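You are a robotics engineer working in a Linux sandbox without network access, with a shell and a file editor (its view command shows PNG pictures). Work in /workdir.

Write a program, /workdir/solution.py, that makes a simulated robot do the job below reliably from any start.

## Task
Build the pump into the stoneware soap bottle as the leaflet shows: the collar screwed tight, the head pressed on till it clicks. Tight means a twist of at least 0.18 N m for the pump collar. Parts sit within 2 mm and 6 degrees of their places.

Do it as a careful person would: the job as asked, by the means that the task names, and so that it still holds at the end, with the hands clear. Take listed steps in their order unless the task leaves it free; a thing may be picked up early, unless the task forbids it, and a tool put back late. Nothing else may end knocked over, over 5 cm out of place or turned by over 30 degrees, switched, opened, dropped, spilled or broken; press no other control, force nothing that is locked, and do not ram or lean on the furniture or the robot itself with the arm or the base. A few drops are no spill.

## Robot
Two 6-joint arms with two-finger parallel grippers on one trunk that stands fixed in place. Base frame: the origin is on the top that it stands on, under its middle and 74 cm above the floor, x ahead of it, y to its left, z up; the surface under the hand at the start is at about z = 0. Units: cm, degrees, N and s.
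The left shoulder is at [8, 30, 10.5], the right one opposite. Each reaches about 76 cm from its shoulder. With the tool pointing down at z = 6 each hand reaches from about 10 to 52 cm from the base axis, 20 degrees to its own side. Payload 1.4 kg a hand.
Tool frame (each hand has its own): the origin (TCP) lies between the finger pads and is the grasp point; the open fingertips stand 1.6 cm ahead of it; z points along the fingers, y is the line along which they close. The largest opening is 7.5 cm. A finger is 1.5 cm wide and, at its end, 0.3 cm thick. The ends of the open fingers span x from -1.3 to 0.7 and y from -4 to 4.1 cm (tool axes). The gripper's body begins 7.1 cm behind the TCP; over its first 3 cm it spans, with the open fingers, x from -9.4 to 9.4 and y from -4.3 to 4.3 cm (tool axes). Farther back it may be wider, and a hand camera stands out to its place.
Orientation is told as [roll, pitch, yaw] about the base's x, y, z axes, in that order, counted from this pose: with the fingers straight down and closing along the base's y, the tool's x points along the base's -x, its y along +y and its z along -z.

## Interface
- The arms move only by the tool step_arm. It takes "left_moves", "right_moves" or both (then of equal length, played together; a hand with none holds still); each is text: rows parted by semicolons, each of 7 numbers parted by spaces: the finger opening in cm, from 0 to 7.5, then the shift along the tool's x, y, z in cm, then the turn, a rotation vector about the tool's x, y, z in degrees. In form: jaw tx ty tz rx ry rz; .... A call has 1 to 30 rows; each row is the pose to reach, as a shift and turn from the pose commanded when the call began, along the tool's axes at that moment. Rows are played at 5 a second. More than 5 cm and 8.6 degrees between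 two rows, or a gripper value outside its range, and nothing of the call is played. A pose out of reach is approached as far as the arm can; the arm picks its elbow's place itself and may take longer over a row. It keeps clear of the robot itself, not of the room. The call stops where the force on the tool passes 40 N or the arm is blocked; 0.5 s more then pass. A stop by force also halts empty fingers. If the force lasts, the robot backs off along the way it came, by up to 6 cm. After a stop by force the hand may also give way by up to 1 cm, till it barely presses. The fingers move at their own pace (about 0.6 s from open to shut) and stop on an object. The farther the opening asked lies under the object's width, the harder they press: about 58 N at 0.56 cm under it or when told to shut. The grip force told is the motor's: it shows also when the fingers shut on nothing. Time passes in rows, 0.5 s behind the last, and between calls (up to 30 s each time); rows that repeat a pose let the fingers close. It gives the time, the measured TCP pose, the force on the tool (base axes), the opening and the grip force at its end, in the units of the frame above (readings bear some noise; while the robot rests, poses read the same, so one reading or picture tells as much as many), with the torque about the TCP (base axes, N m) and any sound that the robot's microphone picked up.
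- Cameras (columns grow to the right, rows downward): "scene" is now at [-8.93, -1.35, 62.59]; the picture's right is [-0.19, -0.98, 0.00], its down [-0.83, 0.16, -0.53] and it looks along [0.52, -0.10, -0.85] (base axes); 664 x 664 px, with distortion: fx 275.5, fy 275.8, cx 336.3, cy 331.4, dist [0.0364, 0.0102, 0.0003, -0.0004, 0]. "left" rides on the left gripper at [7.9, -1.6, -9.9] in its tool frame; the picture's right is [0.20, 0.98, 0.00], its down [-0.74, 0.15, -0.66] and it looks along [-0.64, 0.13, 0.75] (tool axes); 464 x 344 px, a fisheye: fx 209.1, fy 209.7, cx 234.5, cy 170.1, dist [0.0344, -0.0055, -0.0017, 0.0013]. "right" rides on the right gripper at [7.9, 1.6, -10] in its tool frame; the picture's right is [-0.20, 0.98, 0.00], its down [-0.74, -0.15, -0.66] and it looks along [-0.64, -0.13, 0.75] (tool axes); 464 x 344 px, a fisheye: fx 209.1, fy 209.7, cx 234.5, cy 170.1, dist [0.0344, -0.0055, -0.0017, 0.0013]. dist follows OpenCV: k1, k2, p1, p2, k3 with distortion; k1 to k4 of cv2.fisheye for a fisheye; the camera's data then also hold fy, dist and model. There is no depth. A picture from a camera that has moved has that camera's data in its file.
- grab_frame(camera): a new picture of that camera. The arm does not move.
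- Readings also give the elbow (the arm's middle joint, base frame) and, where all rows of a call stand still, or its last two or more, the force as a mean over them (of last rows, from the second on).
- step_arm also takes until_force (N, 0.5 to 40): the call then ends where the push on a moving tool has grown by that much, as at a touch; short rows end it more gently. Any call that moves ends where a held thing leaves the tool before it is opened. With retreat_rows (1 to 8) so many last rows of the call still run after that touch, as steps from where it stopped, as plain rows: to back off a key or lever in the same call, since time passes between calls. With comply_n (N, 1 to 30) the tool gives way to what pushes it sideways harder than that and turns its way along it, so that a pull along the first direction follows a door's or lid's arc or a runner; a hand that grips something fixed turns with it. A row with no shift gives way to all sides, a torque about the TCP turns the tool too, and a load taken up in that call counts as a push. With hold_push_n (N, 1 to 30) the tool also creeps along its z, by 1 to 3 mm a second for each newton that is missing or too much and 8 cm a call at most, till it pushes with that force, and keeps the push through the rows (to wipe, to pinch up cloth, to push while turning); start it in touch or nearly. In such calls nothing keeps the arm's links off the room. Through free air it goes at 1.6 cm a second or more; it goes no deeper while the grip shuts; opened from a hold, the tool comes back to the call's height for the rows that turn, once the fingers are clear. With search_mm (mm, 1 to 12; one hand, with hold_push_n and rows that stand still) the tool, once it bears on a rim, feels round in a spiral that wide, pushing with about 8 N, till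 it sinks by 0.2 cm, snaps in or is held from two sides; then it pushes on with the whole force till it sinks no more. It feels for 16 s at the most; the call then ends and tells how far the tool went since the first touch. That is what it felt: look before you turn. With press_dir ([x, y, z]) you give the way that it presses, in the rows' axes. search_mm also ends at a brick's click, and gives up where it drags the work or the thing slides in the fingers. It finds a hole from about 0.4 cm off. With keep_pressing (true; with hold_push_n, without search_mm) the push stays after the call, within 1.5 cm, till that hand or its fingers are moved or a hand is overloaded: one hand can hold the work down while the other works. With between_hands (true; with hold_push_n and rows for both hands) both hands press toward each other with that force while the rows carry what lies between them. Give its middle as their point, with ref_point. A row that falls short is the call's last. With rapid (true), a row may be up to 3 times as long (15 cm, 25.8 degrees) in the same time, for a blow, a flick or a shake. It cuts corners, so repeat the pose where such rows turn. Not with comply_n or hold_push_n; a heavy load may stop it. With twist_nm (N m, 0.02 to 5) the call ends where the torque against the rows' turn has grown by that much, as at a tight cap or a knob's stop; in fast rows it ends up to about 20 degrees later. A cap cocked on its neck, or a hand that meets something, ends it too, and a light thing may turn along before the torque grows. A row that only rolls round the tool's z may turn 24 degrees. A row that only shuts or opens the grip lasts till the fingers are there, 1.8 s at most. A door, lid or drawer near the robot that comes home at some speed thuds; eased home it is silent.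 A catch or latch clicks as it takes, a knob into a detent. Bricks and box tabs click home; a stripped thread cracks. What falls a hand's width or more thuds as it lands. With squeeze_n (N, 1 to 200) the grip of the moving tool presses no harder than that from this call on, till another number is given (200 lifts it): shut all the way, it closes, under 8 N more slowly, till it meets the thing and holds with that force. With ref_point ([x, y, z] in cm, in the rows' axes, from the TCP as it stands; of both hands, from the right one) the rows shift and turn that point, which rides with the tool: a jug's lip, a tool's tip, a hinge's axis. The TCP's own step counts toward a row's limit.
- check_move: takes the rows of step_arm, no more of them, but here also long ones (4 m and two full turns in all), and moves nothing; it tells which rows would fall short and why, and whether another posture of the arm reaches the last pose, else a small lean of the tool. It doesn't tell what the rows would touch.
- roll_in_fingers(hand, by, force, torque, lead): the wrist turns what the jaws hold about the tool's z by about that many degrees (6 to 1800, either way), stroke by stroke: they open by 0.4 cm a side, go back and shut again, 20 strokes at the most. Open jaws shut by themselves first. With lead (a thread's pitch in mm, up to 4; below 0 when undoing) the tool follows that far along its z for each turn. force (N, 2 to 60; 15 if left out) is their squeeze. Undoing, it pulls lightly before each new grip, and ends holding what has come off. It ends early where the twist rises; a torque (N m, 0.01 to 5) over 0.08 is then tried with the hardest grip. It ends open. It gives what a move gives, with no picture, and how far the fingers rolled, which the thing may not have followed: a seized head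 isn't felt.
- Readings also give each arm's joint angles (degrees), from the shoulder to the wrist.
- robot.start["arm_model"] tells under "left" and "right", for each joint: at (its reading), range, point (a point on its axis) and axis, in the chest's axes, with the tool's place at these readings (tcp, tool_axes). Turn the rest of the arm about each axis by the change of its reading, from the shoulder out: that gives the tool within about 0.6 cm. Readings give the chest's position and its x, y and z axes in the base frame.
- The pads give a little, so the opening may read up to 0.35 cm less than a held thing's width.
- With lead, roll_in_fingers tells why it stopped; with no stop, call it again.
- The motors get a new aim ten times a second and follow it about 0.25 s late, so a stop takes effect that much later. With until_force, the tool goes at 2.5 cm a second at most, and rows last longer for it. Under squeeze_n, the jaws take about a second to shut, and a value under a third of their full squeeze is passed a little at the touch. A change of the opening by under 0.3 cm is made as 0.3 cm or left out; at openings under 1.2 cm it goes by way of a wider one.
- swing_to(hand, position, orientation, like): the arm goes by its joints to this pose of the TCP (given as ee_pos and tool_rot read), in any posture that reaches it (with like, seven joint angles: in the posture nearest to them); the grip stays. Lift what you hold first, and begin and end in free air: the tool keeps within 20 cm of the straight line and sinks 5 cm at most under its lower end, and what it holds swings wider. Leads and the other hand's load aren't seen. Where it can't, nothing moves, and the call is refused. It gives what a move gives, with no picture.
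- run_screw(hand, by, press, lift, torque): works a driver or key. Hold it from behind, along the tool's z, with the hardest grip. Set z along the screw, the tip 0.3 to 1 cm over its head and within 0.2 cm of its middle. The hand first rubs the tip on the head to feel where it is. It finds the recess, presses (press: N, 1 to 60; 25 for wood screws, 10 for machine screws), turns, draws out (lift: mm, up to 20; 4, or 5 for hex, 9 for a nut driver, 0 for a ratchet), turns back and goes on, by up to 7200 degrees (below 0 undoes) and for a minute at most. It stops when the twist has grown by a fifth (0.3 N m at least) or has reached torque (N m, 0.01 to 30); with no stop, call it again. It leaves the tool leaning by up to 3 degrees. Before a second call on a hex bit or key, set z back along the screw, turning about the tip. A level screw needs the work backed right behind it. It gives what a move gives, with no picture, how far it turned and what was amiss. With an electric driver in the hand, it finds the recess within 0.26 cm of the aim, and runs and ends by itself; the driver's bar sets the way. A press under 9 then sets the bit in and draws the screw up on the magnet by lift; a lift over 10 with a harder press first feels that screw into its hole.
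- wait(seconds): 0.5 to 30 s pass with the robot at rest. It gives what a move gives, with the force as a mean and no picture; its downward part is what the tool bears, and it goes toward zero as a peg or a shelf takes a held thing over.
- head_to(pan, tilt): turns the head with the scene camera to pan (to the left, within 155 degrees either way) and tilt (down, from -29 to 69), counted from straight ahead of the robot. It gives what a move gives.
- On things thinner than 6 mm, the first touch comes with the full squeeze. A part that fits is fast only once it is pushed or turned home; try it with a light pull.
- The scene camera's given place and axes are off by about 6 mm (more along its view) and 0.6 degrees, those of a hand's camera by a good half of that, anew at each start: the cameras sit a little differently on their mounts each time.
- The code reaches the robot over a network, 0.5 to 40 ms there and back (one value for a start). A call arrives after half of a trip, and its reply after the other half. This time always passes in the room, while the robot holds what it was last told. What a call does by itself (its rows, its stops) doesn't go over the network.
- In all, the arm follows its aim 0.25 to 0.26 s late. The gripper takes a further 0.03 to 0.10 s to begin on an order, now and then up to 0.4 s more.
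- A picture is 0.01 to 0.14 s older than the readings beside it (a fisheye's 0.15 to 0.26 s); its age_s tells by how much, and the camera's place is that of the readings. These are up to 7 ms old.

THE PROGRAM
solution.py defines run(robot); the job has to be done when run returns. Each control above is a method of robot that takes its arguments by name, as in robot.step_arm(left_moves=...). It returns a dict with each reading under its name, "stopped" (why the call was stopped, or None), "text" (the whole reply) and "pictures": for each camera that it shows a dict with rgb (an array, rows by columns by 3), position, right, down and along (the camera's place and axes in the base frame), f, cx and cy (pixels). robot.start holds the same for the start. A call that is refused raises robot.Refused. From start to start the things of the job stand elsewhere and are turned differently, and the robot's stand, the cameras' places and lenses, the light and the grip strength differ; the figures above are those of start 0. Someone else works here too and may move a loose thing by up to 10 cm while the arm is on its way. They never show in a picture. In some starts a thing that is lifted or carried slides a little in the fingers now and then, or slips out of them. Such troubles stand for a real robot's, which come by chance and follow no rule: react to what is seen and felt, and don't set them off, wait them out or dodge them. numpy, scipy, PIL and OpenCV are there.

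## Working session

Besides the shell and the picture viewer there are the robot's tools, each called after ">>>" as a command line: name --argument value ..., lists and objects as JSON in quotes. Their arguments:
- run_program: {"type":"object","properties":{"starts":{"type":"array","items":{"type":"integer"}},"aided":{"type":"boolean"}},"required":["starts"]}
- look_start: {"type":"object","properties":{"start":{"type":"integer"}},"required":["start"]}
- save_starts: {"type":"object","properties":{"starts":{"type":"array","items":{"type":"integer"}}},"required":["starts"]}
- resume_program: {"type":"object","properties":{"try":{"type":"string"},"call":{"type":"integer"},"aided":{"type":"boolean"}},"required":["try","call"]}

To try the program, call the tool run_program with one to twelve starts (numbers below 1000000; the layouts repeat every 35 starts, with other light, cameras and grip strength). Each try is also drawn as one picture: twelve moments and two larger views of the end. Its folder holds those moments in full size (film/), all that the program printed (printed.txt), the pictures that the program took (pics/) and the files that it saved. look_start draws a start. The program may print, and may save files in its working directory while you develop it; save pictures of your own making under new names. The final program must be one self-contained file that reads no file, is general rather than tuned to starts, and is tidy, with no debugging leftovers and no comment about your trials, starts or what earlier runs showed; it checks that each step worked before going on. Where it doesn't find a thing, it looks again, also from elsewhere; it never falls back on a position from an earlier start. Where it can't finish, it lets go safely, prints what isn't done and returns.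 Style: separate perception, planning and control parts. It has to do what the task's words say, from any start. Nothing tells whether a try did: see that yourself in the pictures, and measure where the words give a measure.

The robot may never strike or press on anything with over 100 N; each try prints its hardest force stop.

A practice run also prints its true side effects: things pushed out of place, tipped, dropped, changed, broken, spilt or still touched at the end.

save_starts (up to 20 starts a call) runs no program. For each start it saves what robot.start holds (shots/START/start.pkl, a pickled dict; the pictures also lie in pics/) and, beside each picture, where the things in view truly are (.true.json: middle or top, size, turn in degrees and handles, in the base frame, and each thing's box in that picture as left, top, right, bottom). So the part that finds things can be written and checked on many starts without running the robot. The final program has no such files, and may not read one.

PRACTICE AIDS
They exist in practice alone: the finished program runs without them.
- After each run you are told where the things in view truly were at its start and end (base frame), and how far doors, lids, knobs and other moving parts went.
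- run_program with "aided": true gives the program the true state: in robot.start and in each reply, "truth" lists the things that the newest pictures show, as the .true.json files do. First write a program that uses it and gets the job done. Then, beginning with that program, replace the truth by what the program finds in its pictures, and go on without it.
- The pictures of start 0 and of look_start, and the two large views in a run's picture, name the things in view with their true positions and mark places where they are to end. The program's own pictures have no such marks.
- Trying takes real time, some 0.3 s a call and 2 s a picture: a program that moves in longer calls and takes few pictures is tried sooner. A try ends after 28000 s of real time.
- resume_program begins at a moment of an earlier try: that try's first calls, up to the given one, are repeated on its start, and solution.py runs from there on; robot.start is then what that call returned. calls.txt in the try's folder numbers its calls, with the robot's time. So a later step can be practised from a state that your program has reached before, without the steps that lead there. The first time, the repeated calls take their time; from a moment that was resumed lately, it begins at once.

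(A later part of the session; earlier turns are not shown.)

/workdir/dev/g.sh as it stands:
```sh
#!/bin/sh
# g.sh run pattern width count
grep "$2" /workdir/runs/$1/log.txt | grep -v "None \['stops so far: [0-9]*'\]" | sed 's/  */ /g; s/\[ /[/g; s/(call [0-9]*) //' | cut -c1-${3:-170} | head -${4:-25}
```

```bash
cd /workdir && cat src/40_planning.py src/50_control.py
```

```text
# ======================================================================================
# PLANNING 1: what is in the way, routes round it, and places to look from
# ======================================================================================


class Room:
    """All that is known to stand on the table."""

    FLOOR_ALLOWANCE = 0.3  # the fingers may come this much nearer to what things rest on

    def __init__(self, board):
        self.board = board
        self.fixtures = [Thing(kind, board.pose @ pose([*at, BOARD_TOP]), spread(0, 0)) for kind, at in FIXTURES]
        self.things = {}
        self.built, self.steadied = ["bottle"], None
        self.leaflet = board.pose @ pose([17.5, 0, 0], rot_y(20))

    def expect_on_peg(self, kind):
        self.things[kind.name] = Thing(kind, pose(apply(self.board.pose, PEG_SEATS[kind])))

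    def obstacles(self, skip=()):
        return [thing for thing in (*self.fixtures, *self.things.values()) if thing not in skip]

    def floor(self, points):
        """Height of the board or the table under these points."""
        return BOARD_TOP * (np.abs(apply(inverse(self.board.pose), points)[..., :2]) < BOARD_HALF).all(-1)

    def clearance(self, spheres, skip=()):
        centres, radii = spheres[:, :3], spheres[:, 3]
        gaps = np.minimum(centres[:, 2], self.board.distance(centres)) + self.FLOOR_ALLOWANCE
        gaps = np.minimum(gaps, -apply(inverse(self.leaflet), centres)[:, 0])
        gaps = np.minimum(gaps, np.hypot(centres[:, 0], centres[:, 1]) - 5.5)
        gaps = np.minimum(gaps, np.maximum(47 - np.abs(centres[:, 1]), centres[:, 2] - 28))
        foot = np.hypot(centres[:, 0] - 6, np.abs(centres[:, 1]) - 30)
        gaps = np.minimum(gaps, np.maximum(foot - 7.5, centres[:, 2] - 15))
        least = (gaps - radii).min()
        for thing in self.obstacles(skip):
            middle = apply(thing.pose, thing.kind.middle)
            near = np.linalg.norm(centres - middle, axis=1) - radii - thing.kind.radius < min(least, 4)
            if near.any():
                least = min(least, (thing.distance(centres[near]) - radii[near]).min())
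        return min(least, 4)


def spheres_apart(a, b):
    return (cdist(a[:, :3], b[:, :3]) - a[:, 3:] - b[:, 3]).min()


class Planner:
    """Finds postures and routes. Joint angles here are true ones, not readings."""

    def __init__(self, room, arms):
        self.room, self.arms = room, arms
        self.random = np.random.default_rng(0)

    def margin(self, hand, q):
        """Degrees to the nearest end of a joint's range."""
        return -99.0 if q is None else joint_margin(q - self.arms[hand].calibration.values[12:18])

    def joints(self, hand, tool, margin=2.0):
        q = backward(hand, inverse(self.arms[hand].base) @ tool)
        return q if self.margin(hand, q) >= margin else None

    def clearance(self, hand, q, gap=None, skip=(), others=None, loaded=True):
        """The least distance of an arm from anything; others are figures in place of the other arm."""
        arm = self.arms[hand]
        figure = arm.figure(q, gap, loaded)
        least = min(self.room.clearance(figure.spheres, (arm.held, *skip)),
                    spheres_apart(figure.spheres[:-len(figure.links)], figure.upper_arm[:-1]))
        for other in [self.arms[OTHER[hand]].standing] if others is None else others:
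            if least > 0:
                least = min(least, spheres_apart(figure.spheres, np.vstack([other.spheres, other.upper_arm])) - 0.8)
        return least

    def crowding(self, hand, q):
        """A cost for coming near anything with more than the fingertips."""
        arm = self.arms[hand]
        spheres = Figure(hand, arm.base, q, 3).spheres
        return max(0, 1.8 - self.room.clearance(spheres[spheres[:, 3] > 0.7], [arm.held]))

    def route(self, hand, goal, need=2.0):
        """Joint angles to pass on the way to goal, or None. Near its ends a route may be as tight as they are."""
        start = self.arms[hand].angles

        def lowest(q):
            spheres = self.arms[hand].figure(q).spheres
            return (spheres[:, 2] - spheres[:, 3]).min()

        ends = np.array([start, goal])
        tight = np.array([min(self.clearance(hand, end), need) - 0.25 for end in ends])
        low = np.array([lowest(end) - 0.5 for end in ends])

        def roomy(q):
            away = sweep(q - ends)
            return (lowest(q) >= min(3.2 * need, *(low + 0.12 * away))
                    and self.clearance(hand, q) >= min(need, *(tight + 0.06 * away)))

        def open_way(a, b):
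            shares = np.linspace(0, 1, int(sweep(b - a) / 2.0) + 3)[1:-1]
            return all(roomy(a + share * (b - a)) for share in self.random.permutation(shares))

        if open_way(start, goal):
            return [goal]
        trees = [[start]], [[goal]]
        for attempt in range(400):
            share = np.clip(self.random.uniform(-0.3, 1.3), 0, 1)
            scatter = self.random.uniform(0.2, 1) * min(28, 7 + attempt / 5)
            via = start + (goal - start) * share + scatter * (self.random.normal(size=6) - [0, 0.8, 0.8, 0, 0, 0])
            if self.margin(hand, via) < 3 or via[2] < STRETCHED or not roomy(via):
                continue
            ways = []
            for tree in trees:
                near = [tree[0], *sorted(tree[1:], key=lambda way: np.abs(way[-1] - via).sum())[:2]]
                way = next((way + [via] for way in near if open_way(way[-1], via)), None)
                if way:
                    tree.append(way)
                    ways.append(way)
            if len(ways) == 2:
                return ways[0][1:] + ways[1][-2::-1]
        return None

    def _posture_looking(self, hand, eye, target):
        """A random posture with the camera at eye and the target in the free part of its picture."""
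        mount = self.arms[hand].calibration.mount
        ray = mount[:3, :3] @ rot_y(self.random.uniform(-28, 28)) @ rot_x(self.random.uniform(8, 28)) @ UP
        sight = unit(target - eye)
        turn = rot(sight * self.random.uniform(-180, 180)) @ rot_between(ray, sight)
        return self.joints(hand, pose(eye - turn @ mount[:3, 3], turn), 4)

    def lookouts(self, hand, target, distances, elevations, need=1.5, count=25, tries=1500, avoid=None):
        """Up to count postures, each with its camera's place, that look at a target. They keep
        clear of the other arm: as it stands, or else in all the figures given."""
        found = []
        for _ in range(tries):
            way = rot_z(self.random.uniform(-180, 180)) @ rot_y(-self.random.uniform(*elevations))
            eye = target + way[:, 0] * self.random.uniform(*distances)
            q = self._posture_looking(hand, eye, target)
            if q is not None and q[2] > STRETCHED and self.clearance(hand, q, others=avoid) >= need:
                found.append((q, eye))
                if len(found) == count:
                    break
        return found

    def view(self, hand, q, points, screens=()):
        """Which points the camera of a hand in this posture would show."""
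        figure = self.arms[hand].figure(q)
        camera = figure.tool @ self.arms[hand].calibration.mount
        rays = unit(apply(inverse(camera), points))
        seen = (np.abs(rays[:, 1]) < 0.66) & (rays[:, 2] > 0.55)
        for screen in (figure, *screens):
            seen &= ~screen.hides(camera[:3, 3], points)
        return seen

    def post(self, hand, mouth, tall, figures, berth):
        """A posture from which a hand watches, from the side, how the other one (in these figures)
        brings a part that tall to the mouth; or None. If it can, it keeps berth away from that one."""
        worker = self.arms[OTHER[hand]]
        ring = mouth + np.array([rot_z(turn)[:, 0] * 0.9 + UP * z for turn in range(0, 360, 45)
                                 for z in (-0.5, 0, 0.6, 0.6 * tall)])
        own = unit(((figures[-1].tool @ worker.calibration.mount)[:3, 3] - mouth) * [1, 1, 0])

        def worth(spot):
            q, eye = spot
            sight, spheres = unit(eye - mouth), self.arms[hand].figure(q).spheres
            apart = min(spheres_apart(spheres, figure.spheres) for figure in figures)
            return ((0.2 + abs(np.cross(own, sight)[2])) * (1 - sight[2] ** 2) / max(11, np.linalg.norm(eye - mouth))
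                    * self.view(hand, q, ring, figures[-1:]).mean() ** 3 * min(1, apart / berth) ** 4
                    / (1 + sweep(q - self.arms[hand].angles) / 400))

        spots = self.lookouts(hand, mouth + UP * tall / 4, (9 + tall / 2, 15 + tall / 2), (10, 45), 2.2, 30, 2500, figures)
        spots += self.lookouts(hand, mouth + UP * tall / 4, (15, 26), (10, 60), 2.2, 31 - len(spots), 1500, figures)
        return max(spots, key=worth)[0] if spots else None

    def rest(self, hand):
        return self.joints(hand, pose([27, 31 * SIDE[hand], 19], tool_axes(-12 * SIDE[hand], 22)), -10)


# ======================================================================================
# CONTROL: moving soft arms with sticky joints to where they are wanted
# ======================================================================================


PUSH = np.array([0, 0, -1.0, 0, 0, 0])  # a wrench of one newton downwards


class Trouble(Exception):
    """A step did not work."""


class Slipped(Trouble):
    """A held part has left an arm's fingers."""

    def __init__(self, message, arm):
        super().__init__(message)
        self.arm = arm


class Missed(Trouble):
    """The fingers have not got hold of a thing."""


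class BottleLost(Trouble):
    """The bottle is not where it was thought to be."""


class Lost(Trouble):
    """A part is not where it was thought to be, as some pictures show."""

    def __init__(self, message, pictures=()):
        super().__init__(message)
        self.pictures = list(pictures)


def excess(error):
    """How far a weighed error of the tool goes beyond its tolerances (1 is just within): across, upright, turned."""
    return np.array([np.linalg.norm(error[:2]), abs(error[2]), np.linalg.norm(error[3:])])


class Arm(Body):
    """One arm. It keeps count of the pose commanded, since the robot's rows are relative to it."""

    FRICTION = np.array([0.35, 0.3, 0.4, 0.6, 0.65, 0.62])  # degrees by which an unloaded joint trails
    LOAD_FRICTION = 0.14  # the share of a joint's torque that is lost as well
    JERK = np.array([0.11, 0.14, 0.16, 0.14, 0.15, 0.17])  # scatter of a small step, degrees

    def __init__(self, link, hand, start):
        self.link, self.hand = link, hand
        self.calibration = Calibration(hand, self._joints_in(start))
        self.drag = np.zeros((2, 6))  # learnt: how much more each joint trails, forwards and backwards
        self.command, self.jaw = None, 7.5
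        self.held, self.pinch, self.truing = None, None, np.eye(4)
        self.read(start)

    def _joints_in(self, reply):
        """The joint angles of a reply, refined by the TCP's place, which is told more finely."""
        side = SIDE[self.hand]
        q = (np.delete(reply[self.hand + "_joint angles"], 2) - [0, 0, 90, 0, 90, 0]) * [-side, 1, 1, 1, side, -side]
        points, axes, tool = chain(self.hand, q)
        rates = twists_about(axes, points, tool[:3, 3])[:3]
        miss = reply[self.hand + "_ee_pos"] - tool[:3, 3]
        return q + rates.T @ np.linalg.solve(rates @ rates.T + 0.05 * np.eye(3), miss)

    def read(self, reply):
        """Takes in a reply's readings. A stop of either arm makes the measured pose the commanded one."""
        self.reading = self._joints_in(reply)
        self.gap = reply[self.hand + "_finger_gap"]
        self.force = np.array(reply[self.hand + "_contact_force"])
        self.moment = np.array(reply[self.hand + "_moment"])
        if self.command is None or reply.get("stopped"):
            self.command, self.counted = self.reading, False
        self.update()

    def update(self):
        self.lag = self.command - self.reading
        self.base = self.truing @ self.calibration.base
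        self.angles = self.reading + self.calibration.errors(self.reading, self.lag)
        self.standing = self.figure(self.angles)
        self.tool = self.seat = self.standing.tool

    def true_to(self, tool=None):
        """Takes the tool to be where a picture has just shown it; with None, forgets that."""
        self.truing = np.eye(4) if tool is None else tool @ inverse(self.tool) @ self.truing
        self.update()

    def figure(self, q, gap=None, loaded=True):
        load = None
        if loaded and self.held is not None:
            shell = apply(self.held.seat, self.held.kind.shell)
            load = np.pad(shell, ((0, 0), (0, 1)), constant_values=0.1)
        return Figure(self.hand, self.base, q, self.gap if gap is None else gap, load)

    def recount(self):
        """In free air: gives the arm an absolute command, so that the count is right again."""
        reading, tool = self.reading, forward(self.hand, self.reading)
        turn = Rotation.from_matrix(tool[:3, :3] @ TOOL_DOWN).as_euler("xyz", degrees=True)
        reply = self.link.call("swing_to", hand=self.hand, position=tool[:3, 3].tolist(), orientation=turn.tolist())
        if reply and not reply["stopped"]:
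            self.command, self.counted = reading, True
            self.update()

    def play(self, commands, **options):
        """Plays joint commands as rows; tells whether all of them were played."""
        rows = []
        for command in commands:
            last = rows[-1] if rows else self.command
            step = difference(forward(self.hand, command), forward(self.hand, last))
            count = int(max(np.linalg.norm(step[:3]) / 3.6, np.linalg.norm(step[3:]) / 7.2)) + 1
            rows += list(np.linspace(last, command, count + 1)[1:])
        for first in range(0, len(rows), 30):
            back = inverse(forward(self.hand, self.command))
            steps = [back @ forward(self.hand, row) for row in rows[first:first + 30]]
            text = ";".join(" ".join(f"{v:.4f}" for v in (self.jaw, *t[:3, 3], *rotvec(t))) for t in steps)
            before, self.command = self.command, rows[first:first + 30][-1]
            reply = self.link.call("step_arm", **{self.hand + "_moves": text}, **options)
            if reply is None:
                self.command = before
                self.update()
                return False
            cut_short = reply["stopped"] or "out of reach" in reply["text"]
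            if cut_short:
                self.command = None
                self.read(reply)
            if self.held and (self.gap < self.pinch.width - 0.7 or "left the tool" in (reply["stopped"] or "")):
                raise Slipped(f"the {self.release().kind.name} slipped out of the fingers", self)
            if cut_short:
                return False
        return True

    def hold(self, thing, pinch):
        thing.ride(self)
        self.held, self.pinch = thing, pinch

    def release(self):
        thing, self.held = self.held, None
        thing.ride(None)
        return thing

    def trail(self, angles, way):
        """By how many degrees the joints trail their command when they turn these ways (+1, 0, -1)."""
        load = np.abs(weight_torques(self.hand, angles)) * self.LOAD_FRICTION / STIFFNESS
        return way * (self.FRICTION + load + np.where(way > 0, *self.drag))

    def _learn(self, way, start):
        """After a free move: joints that followed show their friction, those that stuck a lower bound of it."""
        excess = way * (self.lag - self.trail(self.angles, way))
        followed = way * (self.reading - start) > 0.12
        change = np.where(followed, 0.25 * np.clip(excess, -0.4, 0.4), 0.3 * np.clip(excess, 0, 0.4))
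        self.drag = np.clip(self.drag + change * np.array([way > 0, way < 0]), -0.3, 0.7)

    def _command_for(self, angles, lag):
        reading = angles - self.calibration.errors(angles - self.calibration.values[12:18], lag)
        return np.clip(reading + lag, JOINT_LOW, JOINT_HIGH)

    def effort(self, angles, wrench):
        """How far the commands must lead for the tool to exert this force (N) and torque (N m)."""
        points, axes, tool = chain(self.hand, angles)
        return twists_about(axes, points, tool[:3, 3]).T @ (wrench / np.repeat([100 * RAD, 1], 3)) / STIFFNESS

    def follow(self, path, pace=2.5, hold=1, wrench=None, **options):
        """Moves through joint angles, pace cm a row, each joint led by as much as it trails."""
        commands, last, lag, start = [], self.angles, self.lag, self.reading
        for angles in path:
            count = int(sweep(angles - last) / 1.75 / pace) + 1
            for point in np.linspace(last, angles, count + 1)[1:]:
                low, high = self.trail(point, -np.ones(6)), self.trail(point, np.ones(6))
                lag = np.clip(lag + 8 * (angles - last) / count, low, high)
                commands.append(self._command_for(point, lag + (0 if wrench is None else self.effort(point, wrench))))
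            last = angles
        done = self.play(commands + commands[-1:] * hold, **options)
        if done and wrench is None:
            self._learn((np.abs(self.reading - start) > 2) * (1 * (lag == high) - (lag == low)), start)
        return done

    def press(self, wrench, rows=3):
        """Builds up a force on what the tool touches, without moving."""
        lead = self.effort(self.angles, wrench)
        return self.play([self.command + lead * min(1, (k + 1) / rows) for k in range(rows + 1)])

    def relax(self):
        """Takes the force off."""
        return self.play([self.command - self.lag * share for share in (0.35, 0.7, 1, 1)])

    def line(self, target, pace=0.8, **options):
        """Moves the tool along a straight line."""
        start, back = self.tool, inverse(self.base)
        way = difference(target, start)
        count = int(max(np.linalg.norm(way[:3]) / 0.5, np.linalg.norm(way[3:]) / 4) / max(1, pace / 0.5)) + 1
        path = [backward(self.hand, back @ moved(start, way * k / count)) for k in range(1, count + 1)]
        return all(q is not None for q in path) and self.follow(path, pace=max(pace, 1.5), **options)

    def rates(self, point):
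        """How a point of the tool moves, and the tool turns, for one degree of each joint."""
        points, axes, _ = chain(self.hand, self.angles)
        return twists_about(axes @ self.base[:3, :3].T, apply(self.base, points), point)

    def shift(self, step, run_up=0.0, free=True):
        """Turns some joints by step and lets the others rest. A stuck joint can't make a very
        small step, so it may first go back by run_up."""
        way, start = np.sign(step), self.reading
        lag = np.where(way == 0, np.clip(self.lag, -0.3 * self.FRICTION, 0.3 * self.FRICTION), self.trail(self.angles, way))
        goal = self._command_for(self.angles + step, lag)
        short = np.abs(step) < run_up
        back = goal - short * (step + way * run_up + self.trail(self.angles, way) - self.trail(self.angles, -way))
        done = self.play([back, back, goal, goal, goal][2 * np.array_equal(back, goal):])
        if done and free:
            self._learn(way * ~short, start)
        return done

    def dip(self, depth):
        """Lowers the tool by the shoulder alone: its arc is nearly upright, and adds no scatter sideways."""
        return self.shift(np.eye(6)[1] * depth / -self.rates(self.position)[2, 1], free=depth < 0)

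    def nudge(self, twist, point, gauge):
        """One small step that moves a point of the tool by twist. Every joint that breaks loose
        adds scatter, so it uses the set of joints that is expected to leave the least error."""
        rates, wanted = gauge @ self.rates(point), gauge @ twist
        scatter = self.JERK ** 2 * (rates ** 2).sum(0) + 0.02
        best = np.inf, None
        for choice in range(1, 64):
            used = choice >> np.arange(6) & 1
            part = rates * used
            step = np.linalg.solve(part.T @ part + 0.05 * np.eye(6), part.T @ wanted)
            cost = ((part @ step - wanted) ** 2).sum() + scatter @ used + 0.05 * step @ step
            if cost < best[0]:
                best = cost, step
        return self.shift(best[1], run_up=0.3)

    def gauge(self, across, upright, turn):
        """Weighs an error of the tool against these tolerances; across is taken across the shoulder's arc."""
        arc = self.rates(self.position)[:3, 1]
        return block_diag(np.vstack([np.c_[np.eye(2), -arc[:2] / arc[2]] / across, UP / upright]), np.eye(3) / turn)

    def miss(self, target, point):
        """The twist that takes a point (in the tool's frame) to where target has it."""
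        return np.r_[apply(target, point) - apply(self.tool, point), difference(target, self.tool)[3:]]

    def settle(self, target, point, gauge, tries=8):
        """Nudges the tool till it is at target as gauge counts."""
        for _ in range(tries):
            twist = self.miss(target, point)
            errors = excess(gauge @ twist)
            turn_first = np.repeat([1, 4 if errors[2] > 1 else 1], 3)[:, None]
            if errors.max() < 1 or not self.nudge(twist, apply(self.tool, point), gauge * turn_first):
                break

    def fingers(self, opening, squeeze=None, rows=2):
        self.jaw = float(np.clip(opening, 0, 7.5))
        return self.play([self.command] * rows, **({} if squeeze is None else {"squeeze_n": squeeze}))


class Link:
    """The connection to the robot; it passes each reply's readings on to the arms."""

    def __init__(self, robot):
        self.robot = robot
        self.arms = {hand: Arm(self, hand, robot.start) for hand in SIDE}
        self.sounds = []
        self.crowdings = 0  # how often the robot has held an arm back from the other one

    def call(self, name, **arguments):
        """The reply, or None if the robot refused."""
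        try:
            reply = getattr(self.robot, name)(**arguments)
        except self.robot.Refused:
            return None
        if "left_ee_pos" in reply:
            self.sounds += [sound for sound in ("snap", "click", "thud") if sound in reply["text"]]
            self.crowdings += "meet the other arm" in reply["text"]
            for arm in self.arms.values():
                arm.read(reply)
        return reply
```

```bash
cd /workdir && cat dev/harness.py src/34_eyes.py
```

```text
import pickle, time, traceback, os, io
np.set_printoptions(precision=2, suppress=True, linewidth=220)
NAMES = {'bottle': 'stoneware bottle', 'gasket': 'neck gasket', 'barrel': 'pump barrel', 'ball': 'valve ball', 'spring': 'pump spring',
         'piston': 'pump piston', 'collar': 'pump collar', 'head': 'pump head'}
KINDS = {k.name: k for k in (BOTTLE, GASKET, BARREL, BALL, SPRING, PISTON, COLLAR, HEAD)}
class Dev:
    truth = {}; shots = []; calls = 0; tag = None; t0 = time.time(); time = 0; worker = job = None; pictures = []; trace = []; fits = []; reply = None
_log = open('log.txt', 'w')
def log(*a): print('[%d %.0fs]' % (Dev.calls, Dev.time), *a, file=_log, flush=True)
_call = Link.call
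def call(self, name, **kw):
    r = _call(self, name, **kw)
    if r is None: log('REFUSED', name, {k: v for k, v in kw.items() if 'moves' not in k}); return r
    Dev.calls += 1; Dev.time = r.get('time_s', Dev.time); Dev.reply = r
    for t in r.get('truth', []): Dev.truth[t['name']] = dict(t, call=Dev.calls)
    odd = [l for l in r['text'].split('\n') if l and not l.startswith(('time_s', 'left', 'right', 'chest', 'head pan', 'stops so far')) or 'reach' in l]
    if name != 'grab_frame':
        if r['stopped'] or odd: log('NOTE', name, r['stopped'], odd)
        Dev.trace.append((Dev.calls, name, {h: (a.command, a.reading, a.force, a.moment, a.gap) for h, a in self.arms.items()}))
    return r
Link.call = call
_develop = Eyes.develop
def develop(self, camera, data):
    p = _develop(self, camera, data)
    p.index = len(Dev.shots); Dev.pictures = Dev.pictures[-30:] + [p]
    Dev.shots.append(dict(camera=camera, data={k: v for k, v in data.items() if k != 'rgb'}, png=cv2.imencode('.png', data['rgb'][..., ::-1])[1], pose=p.pose, cov=p.cov, tag=Dev.tag, call=Dev.calls,
        arms={h: dict(base=a.base, angles=a.angles, gap=a.gap, reading=a.reading, lag=a.lag, mount=a.calibration.mount, held=a.held and a.held.kind.name, grasp=a.held and a.held.seat) for h, a in self.arms.items()},
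        truth=dict(Dev.truth), board=self.room.board.pose, things={n: t.pose for n, t in self.room.things.items()}, built=list(self.room.built), support=self.room.board.support * self.room.board.points))
    return p
Eyes.develop = develop
def dump():
    pickle.dump(Dev.shots, open('shots.pkl', 'wb')); pickle.dump(dict(trace=Dev.trace, fits=Dev.fits), open('trace.pkl', 'wb'))
    log('real %.0f s cpu %.0f s, %d calls, %d pictures' % (time.time() - Dev.t0, time.process_time(), Dev.calls, len(Dev.shots)))
def to_world(room):
    B = Dev.truth['blue work board']
    return room.board.pose @ inverse(pose([*B['centre'][:2], 0], rot_z(B['yaw'] + 90)))
def true_centre(room, name): return apply(to_world(room), Dev.truth[NAMES[name]]['centre'])
def rel(name):
    """true centre of a part relative to the bottle's foot"""
    if NAMES[name] not in Dev.truth: return ''
    T, B = Dev.truth[NAMES[name]], Dev.truth[NAMES['bottle']]
    return 'TRUE %s origin %s tilt %s yaw %s (call %d) bottle %s tilt %s yaw %s' % (name, np.array(T['centre']) - B['centre'] + [0, 0, 5.2 - KINDS[name].middle[2]], T['tilt'], T['yaw'], T.get('call', 0), B['centre'], B['tilt'], B['yaw'])
def err(t):
    W = Dev.worker
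    if NAMES.get(t.kind.name) not in Dev.truth or 'blue work board' not in Dev.truth: return ''
    T = Dev.truth[NAMES[t.kind.name]]
    return 'err %s%s' % (apply(t.pose, t.kind.middle) - true_centre(Dev.job.room, t.kind.name), ' T%.0f' % T['tilt'] if T['tilt'] > 1 else '')
def note(what, *a):
    if what == 'measured':
        things, pictures = a
        Dev.fits.append(dict(things=[(t.kind.name, t.pose, t.cov) for t in things], pictures=[(p.index, p.pose) for p in pictures]))
        log('  measured #%d pics' % (len(Dev.fits) - 1), [p.index for p in pictures], *['| %s %.2f/%d t%.1f %s' % (t.kind.name, t.support, t.points, angle_between(t.axis, UP), err(t)) for t in things])
    elif what in ('before grip', 'gripped', 'lifted'):
        step, arm, tool = a
        log(what, step.name, 'pad off', apply(arm.tool, PAD) - apply(tool, PAD), 'gap', arm.gap, 'q', arm.angles.round(0), 'lag', arm.lag)
    elif what == 'gate':
        step, arm, goal, off = a
        log(what, step.name, 'off', off, 'turn', difference(arm.tool, goal)[3:], 'gap', arm.gap, rel(step.name))
    elif what in ('dipped', 'stroke'):
        step, arm, *rest = a
        log(what, step.name, np.array(rest), 'lag', arm.lag, rel(step.name))
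    elif what == 'way':
        step, way = a
        log('WAY', step.name, 'cost %.1f' % way.cost, way.hand, 'spare' if way.pinch is step.spare else step.pinches.index(way.pinch), 'lean %.0f' % angle_between(way.hold[:3, 2], -UP), 'open', way.opening, 'cpu %.0f' % time.process_time())
    elif what == 'found':
        name, m = a
        log('found', name, *(['NONE'] if m.pose is None else ['fit %.2f at' % m.fit, m.pose[:3, 3], 't%.0f' % angle_between(m.pose[:3, 2], UP), err(Thing(KINDS[name], m.pose))]))
    elif what == 'rival':
        name, m, t = a
        log('  rival', name, 'score %.2f fit %.2f t%.0f -> t%.0f support %.2f' % (m.score, m.fit, angle_between(m.pose[:3, 2], UP), angle_between(t.axis, UP), t.support))
    elif what == 'seat':
        log('SEAT', a[0].name, np.array(a[1:]), rel(a[0].name))
    elif what == 'inside':
        log('inside', a[0].name, 'pic', len(Dev.shots) - 1, np.array(a[1:]), rel(a[0].name))
    elif what == 'tighten':
        turn, twist, other, arm, holder, start = a
        log('  tighten turn %.1f twist %.3f holder %.3f' % (turn, twist, other), 'read %.1f' % -difference(arm.tool, start)[5], 'F', arm.force, holder.force, 'M', arm.moment, holder.moment)
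    elif what == 'tightening':
        log('TIGHTENING', a[0], a[1][:3, 3], a[1][:3, 2])
    else: log(what, *[round(x, 2) if isinstance(x, float) else x for x in a])
_print = print
def print(*a, **k):
    _print(*a, **k)
    if 'file' not in k: log('SAYS', *a)
_build = Job.build
def build(self, step):
    Dev.tag = step.name; Dev.worker = self.worker; checkpoint(step.name); _build(self, step)
Job.build = build
_screw = Screwer.screw
def screw(self, step):
    Dev.tag = 'screw'; checkpoint('screw'); _screw(self, step)
Screwer.screw = screw
_tighten = Screwer.tighten
def tighten(self, step):
    Dev.tag = 'tighten'; checkpoint('tighten'); return _tighten(self, step)
Screwer.tighten = tighten
_survey = Job.survey
def survey(self, arm):
    tag, Dev.tag = Dev.tag, 'survey'; r = _survey(self, arm); Dev.tag = tag; return r
Job.survey = survey
def run(robot):
    try:
        if robot.start.get('time_s', 0) > 1:
            job = restore(robot, RESUME)
            try:
                for step in STEPS:
                    if step.name in job.to_do: job.build(step)
            except Trouble as trouble: print(trouble)
            job.clear_away(); print('to do', job.to_do)
        else:
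            for t in robot.start.get('truth', []): Dev.truth[t['name']] = dict(t, call=0)
            Dev.job = Job(robot); Dev.job.run()
    except Exception:
        log(traceback.format_exc()); _print(traceback.format_exc()[-700:])
    finally:
        for n in KINDS: log('END', rel(n))
        dump()
SHARED = STEPS + [p for s in STEPS for p in (*s.pinches, s.spare)] + [BODY_PINCH]
class _P(pickle.Pickler):
    def persistent_id(s, o):
        if o is Dev.job.link.robot: return 'robot'
        if isinstance(o, (Step, Pinch)) and o in SHARED: return 'shared:%d' % SHARED.index(o)
        if isinstance(o, Backdrop): return 'none'
        if isinstance(o, Kind) and o.name in KINDS: return 'kind:' + o.name
        if isinstance(o, type) or callable(o) and hasattr(o, '__code__'):
            if globals().get(o.__name__) is o: return 'global:' + o.__name__
def checkpoint(name):
    f = io.BytesIO(); _P(f).dump((Dev.job, Dev.truth, Dev.calls, Dev.time)); open('state_%d.pkl' % Dev.calls, 'wb').write(f.getvalue()); log('CHECKPOINT', name, Dev.calls)
def restore(robot, path):
    class U(pickle.Unpickler):
        def persistent_load(s, i): return robot if i == 'robot' else None if i == 'none' else SHARED[int(i[7:])] if i.startswith('shared:') else KINDS[i[5:]] if i.startswith('kind:') else globals()[i[7:]]
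    Dev.job, Dev.truth, Dev.calls, Dev.time = U(open(path, 'rb')).load(); Dev.worker = Dev.job.worker; Dev.job.finder.latest = {}
    log('restored', Dev.time, robot.start.get('time_s'))
    return Dev.job


CELL = 0.06


def facing_axes(picture, middle, up):
    """Two axes of a plane through middle that faces the camera, the first rising along up."""
    ray = unit(middle - picture.eye)
    across = unit(np.cross(ray, up))
    return np.array([np.cross(across, ray), across])


def facing_grid(picture, middle, up, half):
    """A square of points round middle, CELL apart, that faces the camera."""
    return middle + CELL * np.moveaxis(np.mgrid[-half:half + 1, -half:half + 1], 0, -1) @ facing_axes(picture, middle, up)


def stripes(picture, pixels):
    """How strongly a grid of pixels is striped along its rows."""
    shade = np.log(picture.sample(pixels).mean(-1) + 20)
    fine, coarse = (cv2.GaussianBlur(shade, (0, 0), 1.2, sigmaY=blur) for blur in (0.6, 1.2))
    return cv2.GaussianBlur(np.abs(fine - coarse), (0, 0), 1)


def changes(picture, pixels, earlier, steady):
    """How much a grid of pixels has changed since an earlier picture, which is matched to its steady cells."""
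    def change(shift, cells):
        offset = tone(picture.sample(pixels[cells])) - tone(earlier.sample(pixels[cells] + shift))
        return np.linalg.norm(offset - np.median(offset[steady[cells]], 0), axis=-1)

    shift = min(itertools.product(np.arange(-5, 5.1, 0.5), repeat=2),
                key=lambda shift: np.minimum(change(shift, np.s_[::2, ::2])[steady[::2, ::2]], 0.3).mean())
    return cv2.GaussianBlur(change(shift, np.s_[:]), (0, 0), 0.6, sigmaY=1.5)


def coil_shift(spring, slides, pictures, screens, unstaged=None):
    """How far a spring has slid along these two directions. Being shiny and airy, it has no clear outline:
    its silhouette is matched to where a picture is striped, or differs from the unstaged one without it."""
    middle, half = apply(spring.pose, SPRING.middle), 42
    shifts = np.mgrid[-0.9:0.91:0.03, -0.9:0.91:0.03].reshape(2, -1).T @ slides
    scores = -0.15 * (shifts ** 2).sum(1)
    for picture in pictures:
        points = facing_grid(picture, middle, spring.axis, half)
        pixels, beyond = picture.project(points), points + 3 * unit(points - picture.eye)
        silhouette, seen = spring.hides(picture.eye, beyond, 0), picture.sees(points)
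        for screen in screens:
            seen &= ~screen.hides(picture.eye, beyond, 0.12)

        def evidence(signs, known):
            core = signs[silhouette & known]
            return np.clip(np.log(signs / np.median(core) + 1e-3) + 0.7, -0.4, 0.4) * known if len(core) > 30 else 0 * signs

        votes = evidence(stripes(picture, pixels), seen)
        if unstaged and np.abs(difference(unstaged.pose, picture.pose)).max() < 1.5:
            known = seen & unstaged.sees(points + 60 * unit(points - picture.eye), 0.05)
            steady = known & ~spring.hides(picture.eye, beyond, 0.4)
            if steady[::2, ::2].sum() > 150 and known[silhouette].sum() > 0.6 * seen[silhouette].sum():
                votes = evidence(changes(picture, pixels, unstaged, steady), known)
        sums = cv2.filter2D(votes.astype(np.float32), -1, silhouette * CELL ** 2, borderType=cv2.BORDER_CONSTANT)
        scores += picture.sample(half + shifts @ facing_axes(picture, middle, spring.axis)[::-1].T / CELL, sums)
    return shifts[scores.argmax()]


class Eyes:
    """Takes pictures and pins each of them to the board, whose place defines the world."""

    # a held part's play in the fingers (cm and degrees, in the tool's axes), and the reaches of its fit
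    FIRM = [0.04, 0.03, 0.04], [0.7, 1, 0.5], (10, 3, 2, 2)
    LOOSE = [0.25, 0.03, 0.25], [1.5, 5, 1], (20, 5, 2, 2)

    def __init__(self, link):
        self.link, self.arms = link, link.arms
        self.room = None
        self.scene = None
        self.unstaged = None  # a picture of the bottle before a part was brought to it

    def find_board(self, picture):
        """The largest blue patch on the table, as a board with its long side facing the robot."""
        x, y = np.meshgrid(np.arange(5, 65, 0.25), np.arange(-45, 45, 0.25), indexing="ij")
        colours = picture.sample(picture.project(np.stack([x, y, np.full_like(x, BOARD_TOP)], -1)))
        blue = (blueness(colours) > 0.04) & (colours.max(-1) > 50)
        blue = cv2.morphologyEx(blue.astype(np.uint8), cv2.MORPH_OPEN, np.ones((9, 9)))
        count, labels, stats, _ = cv2.connectedComponentsWithStats(blue)
        if count < 2:
            return None
        patch = labels == 1 + stats[1:, cv2.CC_STAT_AREA].argmax()
        middle, size, turn = cv2.minAreaRect(np.column_stack([x[patch], y[patch]]).astype(np.float32))
        turn = wrap(2 * (turn + 90 * (size[0] > size[1]))) / 2
        board = Thing(BOARD, pose([*middle, 0], rot_z(turn)), spread([2, 2, 0], [0, 0, 5]))
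        fit([board], [picture], (10, 6, 4, 2, 2))
        board.cov = spread(0, 0)
        return board if board.support > 0.3 else None

    def look(self, camera):
        return self.develop(camera, self.link.call("grab_frame", camera=camera)["pictures"][camera])

    def develop(self, camera, data):
        picture = Picture(data)
        picture.camera = camera
        picture.bottles = [copy.copy(thing) for thing in self.room.things.values() if thing.kind is BOTTLE]
        arm = self.arms.get(camera)
        if arm:
            arm.true_to(None)
            picture.pose, picture.cov = arm.calibration.camera(arm.reading, arm.lag)
        elif self.scene is not None and np.allclose(self.scene[0], picture.pose, atol=0.05):
            picture.pose, picture.cov = self.scene[1], self.scene[2] + spread(0.02, 0.02)
        given, cov = picture.pose, picture.cov
        picture.screens = [each.standing for each in self.arms.values()]
        doubt = 3.6 * np.sqrt(4 * np.trace(cov[:3, :3]) + np.trace(cov[3:, 3:]))
        reaches = (30, 20, 10, 5, 3, 2) if doubt > 2.5 and arm else (10, 5, 3, 2) if doubt > 1.2 else (5, 2)
        board = self.room.board
        fit([board], [picture], reaches, self.room.obstacles())
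        if board.support * board.points < 20:
            picture.pose, picture.cov = given, cov
        elif arm:
            arm.calibration.learn_board(arm.reading, arm.lag, picture, given, cov)
            arm.update()
        else:
            self.scene = Picture(data).pose, picture.pose, picture.cov
        if arm:
            arm.true_to(picture.pose @ inverse(arm.calibration.mount))
        picture.screens = [each.standing for each in self.arms.values()]
        return picture

    def learn_fingers(self, picture):
        """Corrects the camera's seat on the hand by where the empty fingers show."""
        arm = self.arms[picture.camera]
        fingers = Thing(finger_pair(arm.gap), np.eye(4), spread(0.02, 0.2))
        view = copy.copy(picture)
        expected, cov = arm.calibration.mount, spread(0.25, 0.25)
        view.pose, view.cov, view.screens = expected, cov, []
        fit([fingers], [view], (8, 5, 3, 2))
        if fingers.support > 0.4:
            arm.calibration.learn_fingers(view, expected, cov)
            arm.update()

    def measure(self, things, pictures, reaches=(6, 3, 2, 2)):
        """Fits things to pictures, and takes over what that shows of where the hands are."""
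        fit(things, pictures, reaches, self.room.obstacles(things))
        self._true_hands(pictures)
        note("measured", things, pictures)

    def _true_hands(self, pictures):
        for picture in pictures:
            if picture.camera in self.arms:
                arm = self.arms[picture.camera]
                arm.true_to(picture.pose @ inverse(arm.calibration.mount))

    def measure_bottle(self, picture):
        """Measures where the bottle stands, also if it has been pushed a little; tells whether it was seen."""
        bottle, self.unstaged = self.room.things["bottle"], picture
        before = bottle.pose
        for doubt, reaches, enough in ((0.25, (12, 3, 2), 0.55), (1.0, (30, 8, 3, 2), 0.35)):
            self.measure(self.assembly(doubt), [picture], reaches)
            if bottle.support > enough:
                return True
            bottle.pose = before
        return False

    def measure_built(self, part, pictures, sink, tilt, across=0.05):
        """Measures how a part sits in the bottle; tells whether it was seen there."""
        shown = self.assembly()
        part.cov = spread([across, across, sink], [tilt, tilt, 5 * (part.kind is HEAD)])
        self.measure(shown, pictures, (10, 4, 2, 2))
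        if part.support > 0.3:
            part.home = part.seat
        return part.support > 0.3

    def assembly(self, doubt=0.12):
        """The bottle and the built parts that show, set up for a fit."""
        things, built = self.room.things, self.room.built
        bottle = things["bottle"]
        if not self.room.steadied:
            bottle.pose = pose([*bottle.position[:2], self.room.floor(bottle.position)])
        bottle.cov = spread([doubt, doubt, 0.01], np.array([0.1, 0.1, 0]) * (5 if self.room.steadied else 1))
        shown, covers = [bottle], {"gasket": "barrel", "barrel": "collar", "ball": "barrel", "spring": "barrel"}
        for name in built[1:]:
            part = things[name]
            if covers.get(name) not in built:
                part.seat, part.cov = part.home, part.play
                shown.append(part)
        return shown

    @staticmethod
    def _seat_in(fingers, held, grip, seat, tip, shift, turn):
        """Sets a held part up for a fit: centred between the fingers, tipped so far about their
        closing line, and with this much play."""
        seat = shifted(seat, [0, -apply(seat, grip)[1], 0])
        held.carrier, held.seat = fingers, turned(seat, rot_y(tip), apply(seat, grip))
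        lever = np.hstack([np.eye(6, 3), twists_about(np.eye(3), apply(held.pose, [grip]), held.position)])
        lever = lever @ np.kron(np.eye(2), fingers.pose[:3, :3])
        held.cov = lever @ spread(shift, turn) @ lever.T

    def sight(self, arm, pictures, unsure=False):
        """Measures a held part against the fingers and the bottle. A part that has slid or tipped
        in the fingers is found by further, wider fits."""
        held, own = arm.held, next(picture for picture in pictures if picture.camera == arm.hand)
        for picture in pictures:
            picture.screens = [self.arms[OTHER[arm.hand]].standing]
        fingers = Thing(finger_pair(arm.gap), arm.tool, spread(0.08, 0.25))
        fingers.ride(own)
        bodies = [*pictures, *[self.room.things[name] for name in self.room.built], fingers, held]
        before, best = [(body.seat, body.cov) for body in bodies], None
        trials = [(0, self.LOOSE, 0), (0, self.FIRM, 0.08)] if unsure else [(0, self.FIRM, 0), (0, self.LOOSE, 0.08)]
        outlined = held.kind not in (BALL, SPRING)
        if unsure and len(pictures) > 1 and held.kind is not BARREL:
            trials += [(tip, self.LOOSE, 0.1) for tip in (20, -20, 40, -40, 60, -60)]
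        for tip, (shift, turn, reaches), margin in trials:
            for body, (seat, cov) in zip(bodies, before):
                body.seat, body.cov = seat, cov
            self._seat_in(fingers, held, arm.pinch.point, held.seat, tip, shift, turn)
            things = [*self.assembly(), fingers] + [held] * outlined
            fit(things, sorted(pictures, key=lambda picture: picture is own), reaches, self.room.obstacles(things))
            support = things[-1].support
            if best is None or support - margin > best[0]:
                best = support - 0.1 * bool(tip), support, things[0].support, [(body.seat, body.cov) for body in bodies]
            if support > 0.6 or not outlined:
                break
        _, held.support, things[0].support, fitted = best
        for body, (seat, cov) in zip(bodies, fitted):
            body.seat, body.cov = seat, cov
        if held.kind is SPRING and len(pictures) > 1:
            barrel, slides = self.room.things["barrel"], fingers.pose[:3, 0:3:2].T
            if barrel.distance(apply(held.pose, SPRING.shell)).min() > 0.95:
                held.pose = shifted(held.pose, coil_shift(held, slides, pictures, [fingers, barrel], self.unstaged))
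        held.carrier, tool = arm, fingers.pose
        self._true_hands(pictures)
        arm.true_to(tool)
        note("measured", [thing for thing in things if thing not in (fingers, held)] + [held], pictures)
```

```bash
cd /workdir && sh dev/g.sh 033_start53 "dipped\|SAYS\|WAY\|CHECK\|found" 170 60; ls runs/033_start53 runs/033_start29; tail -5 runs/033_start29/log.txt | cut -c1-200
```

```text
[0 0s] found bottle fit 0.84 at [38.82 -4.46 1. ] t0 err [-0.11 0.01 -0.2 ]
[13 13s] found barrel fit 0.76 at [47.55 -30.4 1.24] t80 err [0.07 -0.12 -0.04] T84
[13 13s] found collar fit 0.80 at [21.43 -17.37 1.37] t6 err [-0.4 -0.09 0.13]
[13 13s] found head fit 0.69 at [32.64 -28.79 0.19] t3 err [-0.21 -0.14 0.01] T7
[13 13s] found piston fit 0.80 at [30.97 -18.28 1.2 ] t3 err [-0.22 -0.06 -0.02]
[13 13s] found spring fit 0.80 at [29.72 7.81 1.21] t5 err [-0.1 0.05 0.01]
[38 61s] found barrel fit 0.73 at [47.56 -30.12 1.2 ] t80 err [0.09 0.16 -0.04] T84
[38 61s] found collar fit 0.74 at [21.63 -17.18 1.18] t0 err [-0.17 -0.05 -0.06]
[38 61s] found head fit 0.75 at [32.84 -28.84 0.1 ] t8 err [-0.06 -0.14 -0.06] T7
[38 61s] found piston fit 0.75 at [31.25 -18.16 1.17] t1 err [0. 0.09 -0.04]
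[38 61s] found spring fit 0.80 at [29.88 7.9 1.2 ] t4 err [-0.03 -0.01 -0. ]
[38 61s] CHECKPOINT gasket 38
[41 75s] WAY gasket cost 0.2 right 0 lean 15 open 4.22 cpu 22
[43 78s] found bottle NONE
[52 92s] found bottle NONE
[80 129s] CHECKPOINT barrel 80
[88 146s] WAY barrel cost 0.0 right 0 lean 83 open 4.2 cpu 30
[141 210s] CHECKPOINT ball 141
[142 210s] found bottle NONE
[144 216s] found bottle NONE
[146 222s] WAY ball cost 0.2 right 0 lean 15 open 2.5 cpu 42
[148 224s] found bottle NONE
[176 268s] CHECKPOINT spring 176
[181 279s] WAY spring cost 3.5 right spare lean 180 open 2.75 cpu 50
[198 310s] found bottle NONE
[251 380s] dipped spring [-0.1] lag [-0.05 1.83 0. 0.44 0.5 0.16] TRUE spring origin [0. 0.3 11.8] tilt 173 yaw -109.0 bottle [38.1, -4.9, 6.4] tilt 0 yaw 67.0
[273 397s] dipped spring [0.02] lag [0.01 2. -0.05 0.36 0.46 0.16] TRUE spring origin [0. 0.4 11.8] tilt 170 yaw -109.0 bottle [38.1, -4.9, 6.4] tilt 0 yaw 67.0
[291 411s] dipped spring [-0.18] lag [0.05 1.73 -0.01 0.3 0.41 0.04] TRUE spring origin [0. 0.2 11.7] tilt 165 yaw -112.0 bottle [38.1, -4.9, 6.4] tilt 0 yaw 67.0
[317 433s] dipped spring [-0.06] lag [0.03 1.89 -0.07 0.28 0.47 -0.12] TRUE spring origin [0. 0.5 11.8] tilt 163 yaw -115.0 bottle [38.1, -4.9, 6.4] tilt 0 yaw 67.0
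[347 459s] dipped spring [-0.27] lag [0.05 1.58 0. 0.26 0.51 0.08] TRUE spring origin [0. 0.3 11.7] tilt 163 yaw -126.0 bottle [38.1, -4.9, 6.4] tilt 0 yaw 67.0
[361 470s] dipped spring [-0.32] lag [-0.01 1.6 0.11 0.11 0.2 0.1 ] TRUE spring origin [0. 0.2 11.7] tilt 161 yaw -126.0 bottle [38.1, -4.9, 6.4] tilt 0 yaw 67.0
[362 472s] SAYS the spring does not go in
[401 505s] dipped spring [-0.47] lag [-0.16 1.32 0.19 -0.07 0.4 -0.27] TRUE spring origin [0. 0.2 11.7] tilt 158 yaw -126.0 bottle [38.1, -4.9, 6.4] tilt 0 yaw 67.0
[419 520s] dipped spring [-0.42] lag [-0. 1.6 -0.01 0.29 0.39 0.11] TRUE spring origin [-0.1 0. 11.6] tilt 155 yaw -127.0 bottle [38.1, -4.9, 6.4] tilt 0 yaw 67.0
[444 541s] dipped spring [-0.46] lag [0. 1.44 0.08 0.17 0.39 0.08] TRUE spring origin [-0.1 -0.1 11.6] tilt 152 yaw -128.0 bottle [38.1, -4.9, 6.4] tilt 0 yaw 67.0
[457 551s] dipped spring [-0.23] lag [0.17 1.55 0.12 0.32 0.29 0.11] TRUE spring origin [-0.1 0.1 11.7] tilt 151 yaw -128.0 bottle [38.1, -4.9, 6.4] tilt 0 yaw 67.0
[478 567s] dipped spring [-0.42] lag [0.13 1.39 0.12 0.13 -0.01 -0.04] TRUE spring origin [-0.1 0. 11.6] tilt 151 yaw -128.0 bottle [38.1, -4.9, 6.4] tilt 0 yaw 67.0
[499 586s] dipped spring [-0.38] lag [-0.01 1.56 0. 0.11 0. 0.17] TRUE spring origin [-0.1 0. 11.6] tilt 150 yaw -128.0 bottle [38.1, -4.9, 6.4] tilt 0 yaw 67.0
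[500 588s] SAYS the spring does not go in
[523 608s] dipped spring [-0.27] lag [-0.03 1.39 0.26 0.19 0.01 -0.18] TRUE spring origin [0. -0.2 11.6] tilt 149 yaw -112.0 bottle [38.1, -4.9, 6.4] tilt 0 yaw 67.0
[535 617s] dipped spring [-0.45] lag [-0.06 1.41 0.13 0.26 0.11 -0.17] TRUE spring origin [0. -0.3 11.6] tilt 149 yaw -112.0 bottle [38.1, -4.9, 6.4] tilt 0 yaw 67.0
[557 634s] dipped spring [-0.34] lag [0.08 1.51 0.12 0.27 0.3 0.11] TRUE spring origin [0. -0.3 11.6] tilt 149 yaw -112.0 bottle [38.1, -4.9, 6.4] tilt 0 yaw 67.0
[570 643s] dipped spring [-0.48] lag [-0.01 1.48 0.1 0.3 -0.1 0.08] TRUE spring origin [0. -0.4 11.6] tilt 149 yaw -112.0 bottle [38.1, -4.9, 6.4] tilt 0 yaw 67.0
[583 654s] dipped spring [-0.49] lag [-0.06 1.24 0.11 0.32 0.12 0.06] TRUE spring origin [-0.1 -0.6 11.6] tilt 148 yaw -112.0 bottle [38.1, -4.9, 6.4] tilt 0 yaw 67.0
[614 680s] dipped spring [-0.45] lag [0.05 1.52 -0.09 0.18 -0.21 0.2 ] TRUE spring origin [0.1 -0.7 11.6] tilt 147 yaw -111.0 bottle [38.1, -4.9, 6.4] tilt 0 yaw 67.0
[615 682s] SAYS the spring does not go in
[680 745s] dipped spring [-0.48] lag [0.11 1.24 0.04 0.39 0.12 0.02] TRUE spring origin [-0.2 -1.3 11.9] tilt 146 yaw -127.0 bottle [38.1, -4.9, 6.4] tilt 0 yaw 67.0
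[699 760s] dipped spring [-0.72] lag [0.02 0.95 0.12 0.14 0.11 0.24] TRUE spring origin [-0.4 -1.5 11.7] tilt 146 yaw -127.0 bottle [38.1, -4.9, 6.4] tilt 0 yaw 67.0
[704 770s] SAYS the spring has lodged in the barrel's mouth
[711 782s] WAY spring cost 0.4 left 0 lean 75 open 2.75 cpu 116
[717 794s] SAYS the spring is not where it was seen
[722 803s] found spring fit 0.39 at [21.67 -42.67 0.92] t97 err [-11.96 -24.51 -1.51] T180
[725 808s] SAYS the spring is not where it was seen
[730 814s] found spring fit 0.38 at [17.47 -42.22 0.66] t84 err [-14.75 -25.72 -1.53] T180
[733 821s] SAYS the spring is not where it was seen
runs/033_start29:
log.txt
pics
printed.txt
solution.py
state_193.pkl
state_236.pkl
state_293.pkl
state_338.pkl
state_37.pkl
state_404.pkl
state_516.pkl
state_75.pkl

runs/033_start53:
log.txt
pics
printed.txt
solution.py
state_141.pkl
state_176.pkl
state_38.pkl
state_80.pkl
[515 845s]   measured #72 pics [195, 196] | bottle 0.84/261 t0.0 err [ 0.1  -0.03  0.  ] | piston 0.30/37 t0.6 err [ 0.09  0.04 -0.21] | collar 0.79/203 t0.4 err [ 0.09 -0.03  0.05]
[515 845s] stroke collar [9.28] lag [-0.31  1.1  -1.14  0.84  0.49 -0.63] TRUE collar origin [0.   0.   9.23] tilt 0 yaw -167.0 (call 515) bottle [39.1, 3.9, 6.4] tilt 0 yaw -119.0
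[516 847s] CHECKPOINT tighten 516
[516 847s] TIGHTENING Strokes(cost=np.float64(2.0652470386576316), hand='left', lean=np.int64(80), spin=np.int64(0), angle=30) [40.99  3.54  7.23] [-0.21  0.79 -0.57]
[524 869s] found bottle NONE
```

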